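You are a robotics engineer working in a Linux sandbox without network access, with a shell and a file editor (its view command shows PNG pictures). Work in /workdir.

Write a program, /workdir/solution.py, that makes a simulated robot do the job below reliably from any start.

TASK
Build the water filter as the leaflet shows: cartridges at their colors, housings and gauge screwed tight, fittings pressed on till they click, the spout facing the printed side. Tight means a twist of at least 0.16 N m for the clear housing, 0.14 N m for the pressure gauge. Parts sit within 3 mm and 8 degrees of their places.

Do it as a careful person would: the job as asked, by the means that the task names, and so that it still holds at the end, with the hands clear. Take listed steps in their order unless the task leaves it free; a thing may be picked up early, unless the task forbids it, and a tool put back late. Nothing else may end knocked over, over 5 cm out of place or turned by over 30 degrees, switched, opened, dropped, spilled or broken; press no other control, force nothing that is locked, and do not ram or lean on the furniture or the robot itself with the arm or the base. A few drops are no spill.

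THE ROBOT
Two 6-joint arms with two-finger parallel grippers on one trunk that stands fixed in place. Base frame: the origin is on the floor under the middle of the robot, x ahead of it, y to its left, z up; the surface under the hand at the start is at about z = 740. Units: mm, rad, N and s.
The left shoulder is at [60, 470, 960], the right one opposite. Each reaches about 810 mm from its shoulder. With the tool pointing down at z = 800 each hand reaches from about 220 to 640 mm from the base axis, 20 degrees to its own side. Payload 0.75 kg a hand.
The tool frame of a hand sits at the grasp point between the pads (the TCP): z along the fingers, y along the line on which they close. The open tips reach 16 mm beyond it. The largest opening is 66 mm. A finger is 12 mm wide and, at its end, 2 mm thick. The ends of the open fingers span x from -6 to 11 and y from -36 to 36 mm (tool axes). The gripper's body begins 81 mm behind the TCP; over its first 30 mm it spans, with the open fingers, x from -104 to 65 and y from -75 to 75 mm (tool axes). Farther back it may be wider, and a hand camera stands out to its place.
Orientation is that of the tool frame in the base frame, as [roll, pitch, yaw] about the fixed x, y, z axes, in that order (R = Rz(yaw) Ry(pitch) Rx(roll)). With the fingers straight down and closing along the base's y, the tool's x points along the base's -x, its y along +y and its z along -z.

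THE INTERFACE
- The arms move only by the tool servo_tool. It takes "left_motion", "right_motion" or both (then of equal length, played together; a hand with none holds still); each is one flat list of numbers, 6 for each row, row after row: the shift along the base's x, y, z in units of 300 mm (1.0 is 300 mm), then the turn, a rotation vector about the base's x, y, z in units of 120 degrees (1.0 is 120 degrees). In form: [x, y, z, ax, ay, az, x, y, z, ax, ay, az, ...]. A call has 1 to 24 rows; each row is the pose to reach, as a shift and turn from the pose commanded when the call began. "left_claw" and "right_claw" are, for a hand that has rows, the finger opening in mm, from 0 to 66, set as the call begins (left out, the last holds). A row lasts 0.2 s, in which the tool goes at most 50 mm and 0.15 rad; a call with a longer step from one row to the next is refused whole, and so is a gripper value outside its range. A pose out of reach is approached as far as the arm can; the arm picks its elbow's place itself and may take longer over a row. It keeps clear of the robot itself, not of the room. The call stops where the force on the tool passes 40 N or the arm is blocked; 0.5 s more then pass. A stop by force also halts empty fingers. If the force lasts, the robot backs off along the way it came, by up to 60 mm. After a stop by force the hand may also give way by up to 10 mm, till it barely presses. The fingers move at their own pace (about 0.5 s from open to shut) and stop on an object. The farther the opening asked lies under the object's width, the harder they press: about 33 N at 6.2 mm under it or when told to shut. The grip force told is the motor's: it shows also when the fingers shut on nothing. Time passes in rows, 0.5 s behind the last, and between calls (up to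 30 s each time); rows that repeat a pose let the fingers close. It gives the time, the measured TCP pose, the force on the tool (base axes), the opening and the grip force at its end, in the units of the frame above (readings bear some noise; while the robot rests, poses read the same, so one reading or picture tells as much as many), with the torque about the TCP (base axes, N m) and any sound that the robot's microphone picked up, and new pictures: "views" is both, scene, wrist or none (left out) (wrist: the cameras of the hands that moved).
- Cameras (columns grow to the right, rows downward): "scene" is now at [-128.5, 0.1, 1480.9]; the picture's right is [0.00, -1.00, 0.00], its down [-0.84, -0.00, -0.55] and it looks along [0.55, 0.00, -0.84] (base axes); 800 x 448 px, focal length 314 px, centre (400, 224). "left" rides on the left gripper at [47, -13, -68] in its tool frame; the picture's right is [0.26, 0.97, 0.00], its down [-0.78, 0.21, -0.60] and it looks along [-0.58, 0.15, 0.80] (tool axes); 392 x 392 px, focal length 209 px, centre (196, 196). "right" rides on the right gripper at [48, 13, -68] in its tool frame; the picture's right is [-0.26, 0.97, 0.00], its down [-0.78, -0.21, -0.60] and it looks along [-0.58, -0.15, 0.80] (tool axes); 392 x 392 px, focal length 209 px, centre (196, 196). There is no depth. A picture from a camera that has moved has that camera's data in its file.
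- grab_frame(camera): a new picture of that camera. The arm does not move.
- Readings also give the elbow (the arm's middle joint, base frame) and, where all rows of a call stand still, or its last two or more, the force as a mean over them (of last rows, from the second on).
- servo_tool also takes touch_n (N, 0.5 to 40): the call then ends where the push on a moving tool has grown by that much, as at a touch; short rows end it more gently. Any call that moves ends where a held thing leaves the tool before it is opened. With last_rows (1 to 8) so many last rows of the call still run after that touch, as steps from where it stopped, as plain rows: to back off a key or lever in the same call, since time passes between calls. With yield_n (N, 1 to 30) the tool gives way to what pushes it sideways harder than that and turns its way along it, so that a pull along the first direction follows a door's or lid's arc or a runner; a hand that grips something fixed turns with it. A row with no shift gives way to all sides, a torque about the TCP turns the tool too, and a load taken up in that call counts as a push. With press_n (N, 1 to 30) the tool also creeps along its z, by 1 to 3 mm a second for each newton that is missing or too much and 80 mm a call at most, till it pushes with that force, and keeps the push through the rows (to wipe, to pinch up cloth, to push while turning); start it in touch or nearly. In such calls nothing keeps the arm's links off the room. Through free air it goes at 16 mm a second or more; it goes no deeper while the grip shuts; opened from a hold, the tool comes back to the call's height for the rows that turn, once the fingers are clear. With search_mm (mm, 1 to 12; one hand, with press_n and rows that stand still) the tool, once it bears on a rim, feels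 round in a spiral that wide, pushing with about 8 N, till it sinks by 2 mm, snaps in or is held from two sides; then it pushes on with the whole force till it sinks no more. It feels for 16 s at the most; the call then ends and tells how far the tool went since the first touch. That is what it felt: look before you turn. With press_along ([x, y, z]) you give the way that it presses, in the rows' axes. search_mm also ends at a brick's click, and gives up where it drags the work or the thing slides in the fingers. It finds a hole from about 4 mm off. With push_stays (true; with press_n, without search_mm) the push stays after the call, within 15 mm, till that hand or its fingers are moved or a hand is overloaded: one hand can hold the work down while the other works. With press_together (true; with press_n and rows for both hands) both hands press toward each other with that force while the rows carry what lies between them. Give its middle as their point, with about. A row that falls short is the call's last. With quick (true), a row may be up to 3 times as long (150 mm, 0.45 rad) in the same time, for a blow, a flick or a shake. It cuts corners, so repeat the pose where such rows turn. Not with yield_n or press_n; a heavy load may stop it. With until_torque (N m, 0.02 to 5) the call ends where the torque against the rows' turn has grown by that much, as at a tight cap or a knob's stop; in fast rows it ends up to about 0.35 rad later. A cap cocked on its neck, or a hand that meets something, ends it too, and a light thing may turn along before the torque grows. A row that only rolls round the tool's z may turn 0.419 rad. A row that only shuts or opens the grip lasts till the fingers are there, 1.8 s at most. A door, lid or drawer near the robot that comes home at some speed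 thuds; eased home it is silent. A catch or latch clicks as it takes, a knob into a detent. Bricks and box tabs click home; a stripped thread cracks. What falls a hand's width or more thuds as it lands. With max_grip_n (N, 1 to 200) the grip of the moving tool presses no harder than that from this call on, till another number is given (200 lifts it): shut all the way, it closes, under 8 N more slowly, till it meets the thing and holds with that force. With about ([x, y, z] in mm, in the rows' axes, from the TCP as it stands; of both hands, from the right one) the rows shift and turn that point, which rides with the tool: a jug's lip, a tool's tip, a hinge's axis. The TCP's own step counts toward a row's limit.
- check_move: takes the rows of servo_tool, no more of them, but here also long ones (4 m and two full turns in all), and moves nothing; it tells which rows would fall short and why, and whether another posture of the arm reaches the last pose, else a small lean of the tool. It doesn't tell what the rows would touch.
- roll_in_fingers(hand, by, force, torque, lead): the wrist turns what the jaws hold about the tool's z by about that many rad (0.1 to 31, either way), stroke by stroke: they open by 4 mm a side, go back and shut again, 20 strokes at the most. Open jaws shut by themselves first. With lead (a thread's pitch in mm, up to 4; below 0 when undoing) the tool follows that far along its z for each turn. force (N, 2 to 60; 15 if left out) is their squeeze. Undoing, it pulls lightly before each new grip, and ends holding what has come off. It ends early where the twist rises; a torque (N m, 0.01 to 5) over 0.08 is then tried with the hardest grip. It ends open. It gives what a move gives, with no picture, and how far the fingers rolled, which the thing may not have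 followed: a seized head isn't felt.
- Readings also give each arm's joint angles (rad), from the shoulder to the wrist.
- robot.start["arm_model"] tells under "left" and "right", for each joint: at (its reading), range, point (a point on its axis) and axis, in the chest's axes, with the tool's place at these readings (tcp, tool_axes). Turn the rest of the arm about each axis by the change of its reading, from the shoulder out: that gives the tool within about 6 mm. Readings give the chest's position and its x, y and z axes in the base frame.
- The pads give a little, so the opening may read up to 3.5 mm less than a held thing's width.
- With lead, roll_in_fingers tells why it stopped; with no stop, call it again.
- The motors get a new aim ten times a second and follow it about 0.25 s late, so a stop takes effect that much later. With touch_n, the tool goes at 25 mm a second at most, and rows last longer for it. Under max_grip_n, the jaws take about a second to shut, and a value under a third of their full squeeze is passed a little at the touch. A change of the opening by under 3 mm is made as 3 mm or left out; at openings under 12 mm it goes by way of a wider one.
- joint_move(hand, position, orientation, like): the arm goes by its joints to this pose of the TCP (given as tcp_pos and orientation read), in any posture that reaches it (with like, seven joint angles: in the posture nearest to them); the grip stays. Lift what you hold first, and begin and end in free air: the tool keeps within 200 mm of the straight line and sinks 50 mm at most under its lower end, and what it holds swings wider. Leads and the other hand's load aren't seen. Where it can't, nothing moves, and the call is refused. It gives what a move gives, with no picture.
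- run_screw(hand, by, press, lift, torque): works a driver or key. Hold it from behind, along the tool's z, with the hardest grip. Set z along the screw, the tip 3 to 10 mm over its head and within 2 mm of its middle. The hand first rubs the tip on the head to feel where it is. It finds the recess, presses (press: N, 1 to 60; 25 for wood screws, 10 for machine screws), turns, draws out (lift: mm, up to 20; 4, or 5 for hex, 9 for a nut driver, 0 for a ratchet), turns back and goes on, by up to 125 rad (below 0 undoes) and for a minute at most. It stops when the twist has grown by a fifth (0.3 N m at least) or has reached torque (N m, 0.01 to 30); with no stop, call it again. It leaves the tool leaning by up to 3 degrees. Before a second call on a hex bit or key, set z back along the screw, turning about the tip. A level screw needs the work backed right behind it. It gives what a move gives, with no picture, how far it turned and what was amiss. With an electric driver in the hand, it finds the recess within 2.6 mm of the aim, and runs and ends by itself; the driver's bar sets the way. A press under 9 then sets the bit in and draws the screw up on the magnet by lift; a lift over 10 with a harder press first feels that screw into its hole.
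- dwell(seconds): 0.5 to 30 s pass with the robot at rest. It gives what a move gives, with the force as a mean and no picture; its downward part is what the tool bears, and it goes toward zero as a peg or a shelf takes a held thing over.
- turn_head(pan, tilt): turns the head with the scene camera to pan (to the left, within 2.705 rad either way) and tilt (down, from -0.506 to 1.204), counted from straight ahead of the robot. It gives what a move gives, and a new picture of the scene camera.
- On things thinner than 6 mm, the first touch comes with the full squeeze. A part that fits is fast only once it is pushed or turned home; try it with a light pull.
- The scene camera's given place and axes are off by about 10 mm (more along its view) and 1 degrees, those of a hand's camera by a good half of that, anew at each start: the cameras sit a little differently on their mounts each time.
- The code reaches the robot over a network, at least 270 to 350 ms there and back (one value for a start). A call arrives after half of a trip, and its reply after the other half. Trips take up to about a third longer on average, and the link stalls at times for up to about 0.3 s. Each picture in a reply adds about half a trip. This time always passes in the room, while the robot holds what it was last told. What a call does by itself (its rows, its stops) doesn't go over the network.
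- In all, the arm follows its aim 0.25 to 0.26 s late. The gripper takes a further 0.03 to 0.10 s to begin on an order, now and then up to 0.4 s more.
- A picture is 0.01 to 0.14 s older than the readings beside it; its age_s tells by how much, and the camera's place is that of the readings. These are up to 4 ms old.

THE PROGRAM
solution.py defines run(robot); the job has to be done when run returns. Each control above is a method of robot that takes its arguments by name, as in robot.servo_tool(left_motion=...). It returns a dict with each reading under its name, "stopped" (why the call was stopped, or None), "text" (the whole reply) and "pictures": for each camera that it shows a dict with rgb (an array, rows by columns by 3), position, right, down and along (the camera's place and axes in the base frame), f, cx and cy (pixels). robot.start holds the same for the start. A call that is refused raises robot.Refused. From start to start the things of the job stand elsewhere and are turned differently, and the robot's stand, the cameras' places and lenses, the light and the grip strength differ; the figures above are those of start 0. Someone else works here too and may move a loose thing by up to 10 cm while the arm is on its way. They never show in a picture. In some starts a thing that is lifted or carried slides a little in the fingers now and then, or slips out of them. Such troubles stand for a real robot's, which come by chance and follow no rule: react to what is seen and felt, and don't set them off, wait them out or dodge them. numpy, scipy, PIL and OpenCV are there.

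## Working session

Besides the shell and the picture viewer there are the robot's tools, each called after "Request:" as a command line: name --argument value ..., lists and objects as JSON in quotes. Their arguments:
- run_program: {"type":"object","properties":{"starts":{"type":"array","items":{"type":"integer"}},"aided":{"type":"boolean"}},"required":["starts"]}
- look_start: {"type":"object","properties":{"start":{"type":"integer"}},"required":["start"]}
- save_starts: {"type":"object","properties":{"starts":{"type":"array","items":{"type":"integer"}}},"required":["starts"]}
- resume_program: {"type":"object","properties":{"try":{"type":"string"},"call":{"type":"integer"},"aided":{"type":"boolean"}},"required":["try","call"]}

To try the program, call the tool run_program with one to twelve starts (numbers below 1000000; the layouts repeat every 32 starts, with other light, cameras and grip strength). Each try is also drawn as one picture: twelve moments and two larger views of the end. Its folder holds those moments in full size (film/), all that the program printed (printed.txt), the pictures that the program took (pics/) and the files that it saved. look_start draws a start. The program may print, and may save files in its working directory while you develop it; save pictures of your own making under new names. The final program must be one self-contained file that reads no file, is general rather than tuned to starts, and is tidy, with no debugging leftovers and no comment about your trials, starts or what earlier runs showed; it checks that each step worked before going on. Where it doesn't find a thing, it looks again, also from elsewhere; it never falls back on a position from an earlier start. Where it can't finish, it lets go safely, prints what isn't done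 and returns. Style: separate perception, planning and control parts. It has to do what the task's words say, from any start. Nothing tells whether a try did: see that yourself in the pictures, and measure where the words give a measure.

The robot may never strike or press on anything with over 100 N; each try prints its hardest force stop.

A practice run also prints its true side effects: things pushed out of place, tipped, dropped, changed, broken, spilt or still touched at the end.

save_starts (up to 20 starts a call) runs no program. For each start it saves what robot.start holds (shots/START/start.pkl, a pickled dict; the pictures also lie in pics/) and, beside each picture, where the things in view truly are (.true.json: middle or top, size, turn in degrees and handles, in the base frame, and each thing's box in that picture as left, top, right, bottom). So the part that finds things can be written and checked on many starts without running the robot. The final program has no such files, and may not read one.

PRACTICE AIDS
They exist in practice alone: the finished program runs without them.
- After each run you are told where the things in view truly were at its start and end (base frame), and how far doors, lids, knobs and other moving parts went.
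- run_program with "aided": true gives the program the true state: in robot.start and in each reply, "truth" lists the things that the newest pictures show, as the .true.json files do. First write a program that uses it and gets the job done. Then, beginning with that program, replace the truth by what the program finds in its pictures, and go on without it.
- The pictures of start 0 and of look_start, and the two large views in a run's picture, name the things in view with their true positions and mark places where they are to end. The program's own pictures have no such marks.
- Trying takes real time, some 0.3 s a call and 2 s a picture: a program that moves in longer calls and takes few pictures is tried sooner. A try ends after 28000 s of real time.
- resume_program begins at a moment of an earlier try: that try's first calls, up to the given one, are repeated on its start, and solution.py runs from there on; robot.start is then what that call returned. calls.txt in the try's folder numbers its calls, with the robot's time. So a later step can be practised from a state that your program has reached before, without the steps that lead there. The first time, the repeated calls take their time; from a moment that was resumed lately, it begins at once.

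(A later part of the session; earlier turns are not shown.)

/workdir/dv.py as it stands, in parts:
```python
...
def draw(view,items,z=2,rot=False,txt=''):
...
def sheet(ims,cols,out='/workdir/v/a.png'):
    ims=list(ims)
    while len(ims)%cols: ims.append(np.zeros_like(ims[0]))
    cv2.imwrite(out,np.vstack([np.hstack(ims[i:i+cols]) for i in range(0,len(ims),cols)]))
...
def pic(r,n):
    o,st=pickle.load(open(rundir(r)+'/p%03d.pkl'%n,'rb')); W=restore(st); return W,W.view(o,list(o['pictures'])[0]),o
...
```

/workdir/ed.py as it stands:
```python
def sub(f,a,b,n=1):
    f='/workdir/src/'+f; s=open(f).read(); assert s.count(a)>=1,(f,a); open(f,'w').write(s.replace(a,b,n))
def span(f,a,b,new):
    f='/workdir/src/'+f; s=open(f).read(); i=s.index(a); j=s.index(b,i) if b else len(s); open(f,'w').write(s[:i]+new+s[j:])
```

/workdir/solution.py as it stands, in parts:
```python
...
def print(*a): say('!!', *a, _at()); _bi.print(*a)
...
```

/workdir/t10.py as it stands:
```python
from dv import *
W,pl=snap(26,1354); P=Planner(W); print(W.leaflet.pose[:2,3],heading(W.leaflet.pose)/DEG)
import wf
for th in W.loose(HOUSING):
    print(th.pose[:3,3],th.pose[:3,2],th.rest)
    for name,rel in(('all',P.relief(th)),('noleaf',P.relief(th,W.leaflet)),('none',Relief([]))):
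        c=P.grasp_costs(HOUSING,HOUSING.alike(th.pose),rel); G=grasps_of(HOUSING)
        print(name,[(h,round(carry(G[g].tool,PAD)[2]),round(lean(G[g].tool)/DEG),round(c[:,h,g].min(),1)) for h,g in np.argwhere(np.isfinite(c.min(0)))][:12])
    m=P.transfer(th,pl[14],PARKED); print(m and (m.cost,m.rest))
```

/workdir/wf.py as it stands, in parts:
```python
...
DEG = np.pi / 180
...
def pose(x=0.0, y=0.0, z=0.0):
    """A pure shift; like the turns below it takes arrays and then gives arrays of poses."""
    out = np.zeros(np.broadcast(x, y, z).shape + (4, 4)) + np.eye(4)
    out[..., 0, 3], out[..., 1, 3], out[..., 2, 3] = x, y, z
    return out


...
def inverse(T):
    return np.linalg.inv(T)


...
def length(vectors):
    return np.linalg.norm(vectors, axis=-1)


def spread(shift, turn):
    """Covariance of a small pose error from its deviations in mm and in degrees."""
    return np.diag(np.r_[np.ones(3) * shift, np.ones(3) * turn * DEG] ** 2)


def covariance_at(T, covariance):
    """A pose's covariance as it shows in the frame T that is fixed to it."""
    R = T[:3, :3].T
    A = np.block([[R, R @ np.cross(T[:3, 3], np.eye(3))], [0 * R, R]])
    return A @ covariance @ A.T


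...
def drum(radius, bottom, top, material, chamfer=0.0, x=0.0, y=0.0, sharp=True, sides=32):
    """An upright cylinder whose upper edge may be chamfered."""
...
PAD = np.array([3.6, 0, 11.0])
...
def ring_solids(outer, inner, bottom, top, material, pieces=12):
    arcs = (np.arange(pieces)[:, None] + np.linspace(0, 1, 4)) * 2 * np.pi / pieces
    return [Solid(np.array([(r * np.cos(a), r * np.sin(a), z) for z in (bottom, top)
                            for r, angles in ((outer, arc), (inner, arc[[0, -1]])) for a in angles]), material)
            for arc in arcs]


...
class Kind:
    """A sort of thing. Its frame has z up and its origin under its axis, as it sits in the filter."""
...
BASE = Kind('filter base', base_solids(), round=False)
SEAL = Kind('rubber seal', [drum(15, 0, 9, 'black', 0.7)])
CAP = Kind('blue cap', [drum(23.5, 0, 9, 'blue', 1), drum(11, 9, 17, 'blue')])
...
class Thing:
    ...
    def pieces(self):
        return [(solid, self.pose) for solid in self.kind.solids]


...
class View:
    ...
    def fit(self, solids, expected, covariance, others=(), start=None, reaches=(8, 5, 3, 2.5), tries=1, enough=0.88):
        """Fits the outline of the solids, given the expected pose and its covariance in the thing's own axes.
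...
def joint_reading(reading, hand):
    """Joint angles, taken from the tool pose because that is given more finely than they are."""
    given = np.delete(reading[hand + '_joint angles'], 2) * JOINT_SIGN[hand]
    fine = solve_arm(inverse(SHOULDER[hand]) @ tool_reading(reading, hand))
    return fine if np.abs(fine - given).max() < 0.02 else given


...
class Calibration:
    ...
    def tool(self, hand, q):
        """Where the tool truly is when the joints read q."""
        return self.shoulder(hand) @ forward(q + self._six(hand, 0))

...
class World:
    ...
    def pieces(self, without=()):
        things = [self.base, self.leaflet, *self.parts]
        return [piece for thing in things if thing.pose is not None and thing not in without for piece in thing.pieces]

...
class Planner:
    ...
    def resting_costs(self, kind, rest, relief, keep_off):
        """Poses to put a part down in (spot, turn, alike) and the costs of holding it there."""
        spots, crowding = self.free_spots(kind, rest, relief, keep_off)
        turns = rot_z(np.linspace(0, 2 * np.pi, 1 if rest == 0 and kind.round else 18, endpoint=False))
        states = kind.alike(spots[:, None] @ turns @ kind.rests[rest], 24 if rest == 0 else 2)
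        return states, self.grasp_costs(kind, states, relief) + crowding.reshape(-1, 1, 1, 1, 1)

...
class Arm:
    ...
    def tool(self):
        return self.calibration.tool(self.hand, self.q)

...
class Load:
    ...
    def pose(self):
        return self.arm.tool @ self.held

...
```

```bash
cd /workdir && grep -n -v "refine\|base p\|discover" runs/026_start0/t.txt | cut -c1-170 | sed -n 1,140p
```

```text
3:  calibrated {'left': 6, 'right': 6} [32 p13 59s]
14:  drag left [437.1  56.5] [398.7  66. ] turn -20 lean 10 [34 p14 79s]
16:    glide left -0.9 [ 0.3  0.3  0.9 -0.1 -0.3  0.1] F -0.3 [41 p15 85s]
17:    gripped w 47.2 err [ 0.1 -0.1  1.1 -0.3 -0.5  0.2] q [-46.  52.  61.   3.  60.  -0.] [42 p15 86s]
18:    dragged [ 0.4 -1.5  0.   0.   0.  -0.9] [64 p15 108s]
20:STEP inlet elbow  [67 p16 112s]
24:  pick inlet elbow left cost 8.2 grasp 172 w 38.4 lean 20>20 to [472.4 585.2] rest 2 [71 p18 124s]
26:    glide left -1.0 [ 1.4 -1.1  1.  -0.1 -0.1  0.3] F 1.6 [80 p19 130s]
27:    gripped w 37.0 err [-0.2 -1.3 -1.  -0.3  0.1 -0.2] q [-58.  40.  93. -12.  65. -34.] [84 p19 133s]
28:    measure p20 inlet elbow share 0.89 n93 [-0.1  1.6 -0.1  0.8 -0.4  0.1] est-true [-6.5  1.9  3.4] tilt 92/89
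29:    glide left 3.6 [-0.6 -1.2 -3.6  0.2  0.1 -0.2] F 3.5 [91 p20 142s]
30:STEP inlet elbow  [94 p20 144s]
34:  pick inlet elbow left cost 4.7 grasp 179 w 38.4 lean 50>40 to [475. 600.] rest 0 [100 p22 157s]
36:    glide left 0.1 [-0.4 -0.7 -0.1 -0.2  0.4 -0.8] F -0.8 [112 p23 166s]
37:    gripped w 37.3 err [-0.  -0.5  0.2  0.2 -0.1 -0.3] q [ 31.  60.  65. -32.  95. 142.] [114 p23 169s]
38:    measure p24 inlet elbow share 0.72 n76 [ 0.1  0.   3.4  2.8 -0.6 -1. ] est-true [ 9.7 -3.8 -0.1] tilt 1/2
39:    glide left 2.1 [-0.3 -0.7 -2.1 -0.6  1.1 -0.4] F 5.0 [124 p24 187s]
40:STEP inlet elbow  [127 p24 190s]
44:  pick inlet elbow left cost 0.0 grasp 115 w 21.2 lean 0>0 to [391.2 194.8] rest None [131 p26 198s]
46:    glide left -0.8 [ 1.7  0.2  0.8  0.2 -0.5 -0.3] F -0.2 [135 p27 202s]
47:    gripped w 19.5 err [-1.2 -0.6  0.5 -0.3  0.   0.3] q [16. 35. 98.  3. 49. 36.] [137 p27 204s]
49:    measure p28 inlet elbow share 0.82 n79 [-0.8 -0.   2.  -0.1  2.3  0.1] est-true [-2.  -8.5 -0.3] tilt 0/2
50:    enter left -0.4 [ 0.2 -0.1  4.4  0.1 -0.4 -0.4] F 0.7 q [-42.  30.  98.   5.  55.  65.] [156 p28 233s]
51:    glide left 0.5 [ 0.3  0.  -0.5 -0.3 -0.4 -0. ] F 2.8 [159 p28 238s]
52:      heard snap
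53:    press True dz -1.1 F 14.9 [162 p28 244s]
55:    measure p29 inlet elbow share 0.85 n74 [-0.2 -0.1 -0.  -0.7  1.3  1.4] est-true [-2.  -8.4 -0.2] tilt 0/1
56:STEP red port cap  [166 p29 250s]
59:  pick red port cap left cost 0.5 grasp 3 w 20.04826894736544 lean 0>0 to [355.3  76.2] rest None [172 p31 263s]
61:    glide left 0.4 [-0.3 -0.8 -0.4 -0.1  0.1 -0.1] F 0.7 [179 p32 270s]
62:    gripped w 18.5 err [-0.1 -1.  -0.  -0.1  0.1 -0.1] q [-61.  42.  85.   3.  55. -46.] [180 p32 272s]
64:    measure p33 red port cap share 0.98 n45 [ 0.4 -0.  -0.3  0.1  0.4  0. ] est-true [ 0.1 -0.2 -0.2] tilt 0/0
65:    enter left 2.1 [-0.6  0.4  1.9 -0.1 -0.1  0.1] F 4.7 q [-54.  40.  81.   3.  61.  -6.] [189 p33 288s]
67:    measure p34 red port cap share 0.94 n45 [ 0.   0.1 -0.1  0.2  0.5  0. ] est-true [ 0.  -0.6 -0.6] tilt 0/1
68:    enter left 2.2 [-0.6 -0.5  1.8 -0.2 -0.  -0.1] F 4.7 q [-54.  39.  82.   3.  60.  -6.] [207 p34 312s]
70:    measure p35 red port cap share 0.94 n44 [-0.   0.   0.   0.1  0.1  0.1] est-true [ 0.4 -0.6 -0. ] tilt 1/0
71:    enter left 3.3 [-0.3 -0.   0.7  0.2 -0.  -0. ] F 5.4 q [-54.  39.  82.   2.  60.  -6.] [228 p35 338s]
73:    measure p36 red port cap share 0.94 n45 [ 0.   0.  -0.1  0.1  0.3  0. ] est-true [ 0.1 -0.4 -0.6] tilt 1/0
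74:    enter left 2.1 [-1.1 -0.3  1.9 -0.1  0.3  0. ] F 4.3 q [-54.  39.  83.   3.  59.  -6.] [247 p36 365s]
76:    measure p37 red port cap share 0.94 n45 [-0.  -0.  -0.   0.   0.1  0. ] est-true [ 0.  -0.6 -0. ] tilt 1/0
77:    enter left 2.6 [ 0.7  0.3  1.4 -0.2 -0.1 -0.3] F 4.2 q [-54.  39.  83.   3.  59.  -6.] [262 p37 383s]
79:    measure p38 red port cap share 0.91 n43 [ 0.1  0.   0.   0.  -0.5  0. ] est-true [-0.  -0.3  0.3] tilt 1/0
80:    enter left 2.6 [ 0.7 -1.2  1.4 -0.6 -0.   0.1] F 5.8 q [-54.  39.  81.   3.  61.  -6.] [277 p38 398s]
81:    measure p39 red port cap share 0.92 n44 [ 0.1  0.  -0.2 -0.  -0.6  0.1] est-true [0.9 0.3 0.2] tilt 1/1
82:    glide left 1.9 [-0.5 -0.  -1.9 -0.1  0.2 -0.1] F 7.4 [287 p39 410s]
83:!! Trying again: the red port cap does not go on [290 p39 412s]
84:STEP red port cap  [295 p39 418s]
87:  pick red port cap left cost 0.5 grasp 3 w 20.04826894736544 lean 0>0 to [355.1  76.3] rest None [299 p41 425s]
89:    glide left -0.4 [ 0.9 -0.9  0.4 -0.2 -0.1 -0.1] F 0.9 [306 p42 431s]
90:    gripped w 18.5 err [-1.7 -0.2  0.3 -0.1  0.1  0.1] q [-61.  43.  84.   3.  55. -46.] [309 p42 434s]
92:    measure p43 red port cap share 0.96 n48 [ 1.   0.   0.6  0.  -0.7 -0.1] est-true [-0.5 -0.3  0.4] tilt 0/1
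93:    enter left -0.1 [ 0.5 -0.1  4.1 -0.3 -0.4 -0.2] F 1.6 q [-54.  41.  79.   3.  63.  -6.] [331 p43 466s]
94:    glide left 0.5 [-0.4  0.5 -0.5 -0.2 -0.1 -0.1] F 6.6 [335 p43 472s]
95:      heard snap
96:    press True dz -0.8 F 14.9 [338 p43 479s]
98:    measure p44 red port cap share 0.94 n46 [ 0.1  0.1 -0.1  0.5 -0.1  0. ] est-true [-0.1 -0.2 -0.6] tilt 0/1
99:STEP green flow knob  [342 p44 485s]
102:  pick green flow knob right cost 0.0 grasp 3 w 31.67626493683739 lean 0>0 to [337.  17.] rest None [347 p46 497s]
104:    glide left -0.6 [ 0.5 -0.   0.6  0.1 -0.   0.1] F 0.6 [354 p47 504s]
105:    gripped w 30.4 err [-1.  -0.7  0.5 -0.1 -0.  -0.1] q [ 44.  26. 118.  -1.  39.   1.] [355 p47 506s]
107:    measure p48 green flow knob share 0.91 n69 [ 1.1 -0.1  0.8 -0.1 -0.6  0.1] est-true [-0.2 -0.5  0.7] tilt 0/0
108:    enter left 4.3 [-0.4 -1.3 -0.3 -0.3  0.  -0.1] F 5.1 q [61. 55. 50. -1. 78.  5.] [364 p48 523s]
110:    measure p49 green flow knob share 0.86 n63 [-0.2 -0.  -0.1 -0.1  0.6 -0.1] est-true [-0.6  0.   0.9] tilt 2/1
111:    enter left 0.2 [ 0.7  1.2  3.8  0.2  0.3 -0.3] F 0.8 q [61. 55. 52. -2. 76.  5.] [388 p49 559s]
112:    glide left 1.0 [ 0.1  0.2 -1.   0.3 -0.3 -0. ] F 4.8 [390 p49 563s]
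113:      heard snap
114:    press True dz -0.9 F 13.3 [393 p49 568s]
116:    measure p50 green flow knob share 0.94 n64 [ 0.2 -0.2  0.3 -0.  -0.4  0. ] est-true [-0.4 -0.5  0.3] tilt 0/0
117:STEP pressure gauge  [397 p50 574s]
120:  pick pressure gauge right cost 2.5 grasp 6 w 40.09653789473088 lean 30>30 to [373.1 135.5] rest None [403 p52 587s]
122:    glide left 0.5 [ 0.6 -0.8 -0.5  0.  -0.1 -0.2] F 1.5 [408 p53 591s]
123:    gripped w 38.3 err [-0.7 -0.2 -0.3  0.1 -0.1  0. ] q [  23.   43.   86.   17.   79. -148.] [412 p53 595s]
125:    measure p54 pressure gauge share 0.83 n109 [-1.4  0.4  0.9  0.5  0.8 -0.5] est-true [0.1 0.3 0. ] tilt 0/1
126:    enter left 0.5 [ 1.3  0.8  3.5  0.3 -0.5  0.1] F -0.7 q [64. 60. 44. -5. 48. 10.] [424 p54 616s]
127:    glide left -1.2 [ 0.9  0.6  1.2  0.5 -0.3  0. ] F 1.6 [425 p54 618s]
129:    measure p55 pressure gauge share 0.83 n90 [-0.   0.3 -1.4 -0.5 -1.3 -0. ] est-true [ 0.5  0.4 -1.1] tilt 0/1
130:STEP pressure gauge part [429 p55 625s]
132:      STOP stopped in row 3 (left hand): the torque grew by the amount asked; the commanded pose is n
133:    tighten True tw 0.34 M 0.23 turn 0.3 total 3.01 [495 p56 789s]
135:    measure p57 pressure gauge share 0.96 n115 [-0.1 -0.4 -1.2 -0.1  2.2  0. ] est-true [ 0.9 -0.1 -0.9] tilt 0/1
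136:STEP rubber seal of stage 1  [498 p57 794s]
141:  pick rubber seal left cost 0.5 grasp 3 w 30 lean 0>0 to [449.1 139.1] rest None [502 p59 804s]
143:    glide left -0.3 [ 1.3 -0.7  0.3 -0.1 -0.1 -0.2] F -0.2 [515 p60 815s]
144:    gripped w 28.4 err [-1.1  2.3  1.   0.3  0.2  0.3] q [-10.  27. 117.   2.  37.   6.] [519 p60 823s]
146:    measure p61 rubber seal share 1.00 n63 [ 1.3  0.3 -0.4  0.  -1.7 -0.5] est-true [ 1.3 -0.6 -0.7] tilt 1/3
147:    enter left -4.5 [ 3.  -3.1  8.5 -1.1 -1.5 -0.2] F -0.9 q [-41.  43.  70.   3.  72.   6.] [549 p61 871s]
148:    glide left 17.3 [  2.7  -2.9 -17.3  -1.   -1.4  -0.2] F 7.8 [550 p61 872s]
150:    measure p62 rubber seal share 0.93 n54 [ 1.1  0.1  4.3  0.1 -4.  -0.2] est-true [0.1 0.9 1. ] tilt 35/3
151:    enter left 9.3 [-1.6  1.5 -5.3  0.1  0.5 -0. ] F 4.5 q [-42.  45.  65.   3.  77.   5.] [563 p62 895s]
153:    measure p63 rubber seal share 0.95 n56 [-0.1  0.   0.6  0.1 -2.3 -0. ] est-true [0.3 0.9 1.5] tilt 30/3
154:    enter left 10.0 [-3.   2.2 -6.   0.2  0.7  0.5] F 4.3 q [-41.  48.  60.   4.  81.   6.] [585 p63 929s]
156:    measure p64 rubber seal share 1.00 n61 [ 0.3  0.1  0.2  0.  -1.6  0. ] est-true [1.  0.9 1. ] tilt 25/3
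157:    enter left 7.7 [-1.5  0.8 -3.7 -0.  -0.1 -0.1] F 4.3 q [-42.  49.  59.   3.  84.   5.] [601 p64 950s]
159:    measure p65 rubber seal share 1.00 n60 [ 0.1  0.  -0.1  0.  -1.1  0. ] est-true [0.5 0.9 1. ] tilt 22/2
160:    enter left 0.1 [ 0.8 -0.1  3.9 -0.2 -0.4 -0. ] F 1.5 q [-41.  50.  58.   3.  85.   5.] [618 p65 969s]
161:    glide left 20.6 [  0.3  -1.2 -20.6  -0.4  -0.3   0.1] F 8.1 [620 p65 971s]
163:    measure p66 rubber seal share 1.00 n60 [ 0.1  0.  -0.  -0.1 -1.3 -0.1] est-true [0.2 0.9 1.5] tilt 20/1
164:    enter left 7.6 [-0.8  0.6 -3.6 -0.  -0.1 -0.1] F 4.0 q [-42.  52.  54.   4.  88.   5.] [642 p66 1000s]
165:    measure p67 rubber seal share 1.00 n61 [-0.  -0.   0.2  0.  -0.6 -0. ] est-true [0.7 1.2 2.1] tilt 18/1
166:    glide left 8.4 [-1.   1.  -8.4  0.4  0.2  0.2] F 5.6 [651 p67 1016s]
167:!! Trying again: the rubber seal of stage 1 does not go on [654 p67 1020s]
168:STEP rubber seal of stage 1  [658 p67 1023s]
171:  pick rubber seal left cost 0.5 grasp 3 w 30 lean 0>0 to [449.7 138.9] rest None [661 p69 1027s]
173:    glide left -0.7 [ 2.6 -0.8  0.7 -0.3 -0.4 -0.3] F 1.0 [669 p70 1031s]
174:    gripped w 28.4 err [-2.   0.1 -0.1 -0.1  0.2  0.4] q [-10.  27. 117.   3.  38.  -9.] [671 p70 1033s]
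176:    measure p71 rubber seal share 1.00 n62 [ 0.8  0.3 -0.4  0.1 -1.9 -0.6] est-true [ 1.6 -0.  -0.8] tilt 0/2
177:    enter left 0.3 [-0.1 -1.6  3.7 -0.1 -0.7 -0.2] F 4.6 q [-41.  43.  70.   2.  72.   6.] [695 p71 1053s]
178:    glide left 13.5 [ -0.8   0.  -13.5  -0.5  -0.3   0.3] F 4.5 [698 p71 1055s]
180:    measure p72 rubber seal share 1.00 n65 [-0.3 -0.1  2.5 -0.1 -3.8  0.1] est-true [0.6 0.2 0.8] tilt 9/4
181:    enter left 1.8 [ 0.7 -0.5  2.2 -0.4 -0.3  0.2] F 5.2 q [-42.  46.  64.   3.  78.   6.] [721 p72 1073s]
183:    measure p73 rubber seal share 1.00 n65 [ 0.2 -0.  -0.1 -0.  -2.3  0.1] est-true [ 0.8 -0.4  0.4] tilt 6/2
184:    enter left 3.8 [-0.8  0.4  0.2  0.  -0.1 -0. ] F 5.3 q [-41.  48.  60.   4.  82.   6.] [733 p73 1082s]
186:    measure p74 rubber seal share 1.00 n66 [ 0.1 -0.  -0.2 -0.  -1.8 -0.1] est-true [ 0.3  0.4 -0.2] tilt 3/2
187:    enter left 0.4 [-0.9 -0.6  3.6  0.  -0.4 -0.2] F 2.0 q [-42.  50.  58.   4.  84.   5.] [758 p74 1101s]
188:    glide left -0.5 [ 0.2 -0.3  0.5 -0.5  0.   0.4] F 0.4 [766 p74 1107s]
190:    measure p75 rubber seal share 1.00 n64 [-0.6  0.6 -0.1  0.1 -0.4 -0. ] est-true [ 0.3  0.3 -0.6] tilt 0/0
191:STEP rubber seal of stage 2  [770 p75 1110s]
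194:  pick rubber seal left cost 0.6 grasp 3 w 30 lean 0>0 to [424.   54.8] rest None [775 p77 1117s]
196:    glide left -0.4 [ 0.1 -0.6  0.4 -0.4 -0.1 -0.4] F 0.9 [786 p78 1122s]
197:    gripped w 27.1 err [-2.3 -0.8  0.6 -0.3  0.4 -0.1] q [ -3.  16. 141.   3.  25.  -4.] [787 p78 1124s]
199:    measure p79 rubber seal share 0.90 n57 [ 0.6  0.2 -0.7  0.1 -1.2 -0.5] est-true [ 1.2 -0.8 -1.6] tilt 0/1
200:    enter left 0.1 [ 0.7 -0.6  3.9 -0.8 -0.3  0.3] F 5.5 q [-50.  52.  52.   3.  79.  -2.] [812 p79 1144s]
201:    glide left 21.7 [  0.5  -0.4 -21.7  -0.6  -0.5   0.4] F 7.9 [813 p79 1145s]
203:    measure p80 rubber seal share 1.00 n65 [-0.3 -0.1  1.7 -0.  -3.1  0.1] est-true [-0.1 -0.6 -0.1] tilt 6/3
204:    enter left 1.4 [ 1.1 -0.8  2.6 -0.  -0.7 -0.1] F 4.9 q [-49.  55.  46.   2.  85.  -2.] [840 p80 1165s]
205:    glide left -0.8 [ 0.2 -0.3  0.8  0.1 -0.1  0.1] F 1.4 [848 p80 1172s]
207:    measure p81 rubber seal share 1.00 n66 [ 0.2  0.9 -0.3 -0.7  0.2 -0. ] est-true [ 0.6  0.2 -0.8] tilt 0/1
208:STEP rubber seal of stage 3  [852 p81 1175s]
212:  pick rubber seal left cost 0.9 grasp 2 w 30 lean 10>10 to [398.3 -29.4] rest None [857 p83 1182s]
214:    glide left 0.0 [ 1.4 -1.7 -0.  -0.5 -0.4  0.2] F -0.4 [865 p84 1186s]
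215:    gripped w 28.4 err [ 4.1 -2.   0.8  0.1 -0.9 -0.1] q [-25.  19. 136.  -1.  38.  -6.] [869 p84 1190s]
217:    measure p85 rubber seal share 1.00 n49 [ 0.1  0.3 -0.5  0.2 -0.8  0.8] est-true [-0.7  0.5 -0.3] tilt 3/3
218:    enter left -10.2 [ 1.5 -3.1 14.2 -2.3 -1.1 -0.4] F 1.5 q [ -55.   55.   48.   -1.   70. -156.] [890 p85 1207s]
219:      STOP stopped in row 1 (left hand): the held thing left the tool; the commanded pose is now the 
220:    measure p86 rubber seal FAIL 
221:    measure p86 rubber seal FAIL 
222:    glide left 1.2 [ 1.2 -0.5 -1.2 -0.5 -0.4 -0.9] F 30.4 [903 p86 1221s]
223:!! Trying again: stopped in row 1 (left hand): the held thing left the tool; the commanded pose is now the measured one [906 p86 1223s]
224:STEP rubber seal of stage 3  [910 p86 1226s]
227:  pick rubber seal left cost 0.9 grasp 2 w 30 lean 10>10 to [398.5 -29.4] rest None [913 p88 1229s]
```

```bash
cd /workdir && python3 t10.py; grep -n -v "refine\|base p\|discover" runs/026_start0/t.txt | cut -c1-170 | sed -n 215,330p | grep -v "glide\|gripped"
```

```text
[681.82 114.39] 2.8870329628501015
[ 604.94 -184.06  768.8 ] [ 0.98 -0.17  0.  ] 1
all [(np.int64(1), 92, 130, np.float64(1.5)), (np.int64(1), 92, 120, np.float64(1.1)), (np.int64(1), 92, 120, np.float64(2.5)), (np.int64(1), 62, 130, np.float64(2.0)), (np.int64(1), 62, 120, np.float64(1.1)), (np.int64(1), 62, 110, np.float64(0.9)), (np.int64(1), 62, 110, np.float64(0.9)), (np.int64(1), 62, 120, np.float64(1.0)), (np.int64(1), 62, 130, np.float64(1.5)), (np.int64(1), 32, 120, np.float64(1.6)), (np.int64(1), 32, 110, np.float64(0.8)), (np.int64(1), 32, 100, np.float64(0.8))]
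noleaf [(np.int64(1), 92, 130, np.float64(1.5)), (np.int64(1), 92, 120, np.float64(1.1)), (np.int64(1), 92, 120, np.float64(2.5)), (np.int64(1), 62, 130, np.float64(2.0)), (np.int64(1), 62, 120, np.float64(1.1)), (np.int64(1), 62, 110, np.float64(0.9)), (np.int64(1), 62, 110, np.float64(0.9)), (np.int64(1), 62, 120, np.float64(1.0)), (np.int64(1), 62, 130, np.float64(1.5)), (np.int64(1), 32, 120, np.float64(1.6)), (np.int64(1), 32, 110, np.float64(0.8)), (np.int64(1), 32, 100, np.float64(0.8))]
none [(np.int64(1), 92, 130, np.float64(1.5)), (np.int64(1), 92, 120, np.float64(1.1)), (np.int64(1), 92, 120, np.float64(2.5)), (np.int64(1), 62, 130, np.float64(0.9)), (np.int64(1), 62, 120, np.float64(1.1)), (np.int64(1), 62, 110, np.float64(0.9)), (np.int64(1), 62, 110, np.float64(0.9)), (np.int64(1), 62, 120, np.float64(1.0)), (np.int64(1), 62, 130, np.float64(0.9)), (np.int64(1), 32, 130, np.float64(1.0)), (np.int64(1), 32, 120, np.float64(0.6)), (np.int64(1), 32, 110, np.float64(0.5))]
None
[ 618.2  -128.55  768.8 ] [-0.22  0.98  0.  ] 1
all [(np.int64(1), 92, 110, np.float64(2.8)), (np.int64(1), 92, 110, np.float64(2.3)), (np.int64(1), 92, 120, np.float64(2.5)), (np.int64(1), 62, 110, np.float64(2.7)), (np.int64(1), 62, 100, np.float64(2.1)), (np.int64(1), 62, 100, np.float64(2.1)), (np.int64(1), 62, 110, np.float64(2.2)), (np.int64(1), 62, 120, np.float64(3.0)), (np.int64(1), 32, 130, np.float64(3.4)), (np.int64(1), 32, 120, np.float64(3.0)), (np.int64(1), 32, 110, np.float64(2.3)), (np.int64(1), 32, 100, np.float64(2.1))]
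noleaf [(np.int64(1), 92, 110, np.float64(2.8)), (np.int64(1), 92, 110, np.float64(2.3)), (np.int64(1), 92, 120, np.float64(2.5)), (np.int64(1), 62, 110, np.float64(2.7)), (np.int64(1), 62, 100, np.float64(2.1)), (np.int64(1), 62, 100, np.float64(2.1)), (np.int64(1), 62, 110, np.float64(2.2)), (np.int64(1), 62, 120, np.float64(3.0)), (np.int64(1), 32, 130, np.float64(3.4)), (np.int64(1), 32, 120, np.float64(3.0)), (np.int64(1), 32, 110, np.float64(2.3)), (np.int64(1), 32, 100, np.float64(2.1))]
none [(np.int64(1), 92, 120, np.float64(2.5)), (np.int64(1), 92, 110, np.float64(2.3)), (np.int64(1), 92, 110, np.float64(2.3)), (np.int64(1), 92, 120, np.float64(2.5)), (np.int64(1), 62, 130, np.float64(2.9)), (np.int64(1), 62, 120, np.float64(2.5)), (np.int64(1), 62, 110, np.float64(2.2)), (np.int64(1), 62, 100, np.float64(2.1)), (np.int64(1), 62, 100, np.float64(2.1)), (np.int64(1), 62, 110, np.float64(2.2)), (np.int64(1), 62, 120, np.float64(2.5)), (np.int64(1), 62, 130, np.float64(2.9))]
None
346:STEP clear housing of stage 2  [1356 p133 2012s]
348:!! Trying again: no hand can take the clear housing [1357 p134 2017s]
349:STEP clear housing of stage 2  [1357 p134 2017s]
351:!! Trying again: no hand can take the clear housing [1358 p135 2023s]
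352:STEP clear housing of stage 2  [1358 p135 2023s]
354:!! Trying again: no hand can take the clear housing [1359 p136 2029s]
355:STEP clear housing of stage 2  [1359 p136 2029s]
357:!! Trying again: no hand can take the clear housing [1360 p137 2035s]
358:STEP clear housing of stage 2  [1360 p137 2035s]
360:!! Trying again: no hand can take the clear housing [1361 p138 2041s]
361:STEP clear housing of stage 2  [1361 p138 2041s]
363:!! Trying again: no hand can take the clear housing [1362 p139 2048s]
364:STEP clear housing of stage 2  [1362 p139 2048s]
366:!! Trying again: no hand can take the clear housing [1363 p140 2055s]
367:STEP clear housing of stage 2  [1363 p140 2055s]
369:!! Trying again: no hand can take the clear housing [1364 p141 2063s]
370:STEP clear housing of stage 2  [1364 p141 2063s]
372:!! Trying again: no hand can take the clear housing [1365 p142 2072s]
373:STEP clear housing of stage 2  [1365 p142 2072s]
375:!! Trying again: no hand can take the clear housing [1366 p143 2080s]
376:STEP clear housing of stage 2  [1366 p143 2080s]
378:!! Trying again: no hand can take the clear housing [1367 p144 2088s]
379:STEP clear housing of stage 2  [1367 p144 2088s]
381:!! Trying again: no hand can take the clear housing [1368 p145 2096s]
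382:STEP clear housing of stage 2  [1368 p145 2096s]
384:!! Trying again: no hand can take the clear housing [1369 p146 2104s]
385:!! Giving up: too many tries [1369 p146 2104s]
386:!! Not done: clear housing of stage 2, clear housing of stage 3, spout [1369 p146 2104s]
```

```bash
cd /workdir && python3 - <<'E'
from ed import *
sub('12_parts.py',"SEAL = Kind('rubber seal', [drum(15, 0, 9, 'black', 0.7)])","SEAL = Kind('rubber seal', ring_solids(14.9, 7.2, 0, 9, 'black'))")
sub('32_planner.py',"24 if rest == 0 else 2)","24 if rest == 0 else 4)")
E
cat > t12.py <<'E'
from dv import *
import wf
ims=[]
for n in (61,62,63,64,65,67,72,80):
    W,v,o=pic(26,n); h=list(o['pictures'])[0]; tool=W.calibration.tool(h,joint_reading(o,h))
    th=min([t for t in W.parts if t.kind is SEAL],key=lambda t:length(t.pose[:3,3]-tool[:3,3])); held=inverse(tool)@th.pose
    tr=min([t for t in o['truth'] if t['name']=='rubber seal'],key=lambda t:length(np.array(t['centre'])-th.pose[:3,3]))
    out=[]
    for ri in (6.5,7.2,7.8):
      sol=ring_solids(14.9,ri,0,9,'black')
      for cov in (spread((1.5,.3,2),(.7,3,2)),spread((2,.3,3),(.7,20,2))):
        f=v.fit(sol,th.pose,covariance_at(pose(*-PAD)@held,cov),W.pieces([th])+v.screens,tries=4,reaches=(14,8,5,3,2.5))
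        out.append('%.2f/%.0f'%(f.share,np.arccos(f.pose[2,2])/DEG))
      if ri==7.2: ims.append(draw(v,[(sol,f.pose,W.pieces([th])+v.screens)],3,True)[60:460,380:780])
    print(n,tr['tilt'],out)
sheet(ims,4)
E
python3 t12.py; python3 t10.py | grep -v "^all\|^no"
```

```text
61 1 ['0.84/4', '0.89/5', '0.99/1', '0.99/1', '0.88/2', '0.89/2']
62 35 ['0.78/3', '0.91/31', '0.71/4', '0.76/15', '0.74/4', '0.79/12']
63 30 ['0.70/4', '0.91/27', '0.74/4', '0.79/15', '0.76/5', '0.77/10']
64 25 ['0.69/3', '0.89/22', '0.73/4', '0.91/20', '0.75/4', '0.81/10']
65 22 ['0.71/2', '0.90/19', '0.76/2', '0.90/17', '0.76/3', '0.79/7']
67 0 ['0.00/0', '0.00/0', '0.00/0', '0.00/0', '0.00/0', '0.00/0']
72 9 ['0.74/3', '0.91/12', '0.98/6', '0.98/8', '0.89/3', '0.90/3']
80 6 ['0.75/5', '0.88/9', '1.00/4', '1.00/5', '0.89/1', '0.89/1']
[681.82 114.39] 2.8870329628501015
[ 604.94 -184.06  768.8 ] [ 0.98 -0.17  0.  ] 1
(np.float64(8.696265679336065), 1)
[ 618.2  -128.55  768.8 ] [-0.22  0.98  0.  ] 1
(np.float64(9.960986470148724), 1)
```

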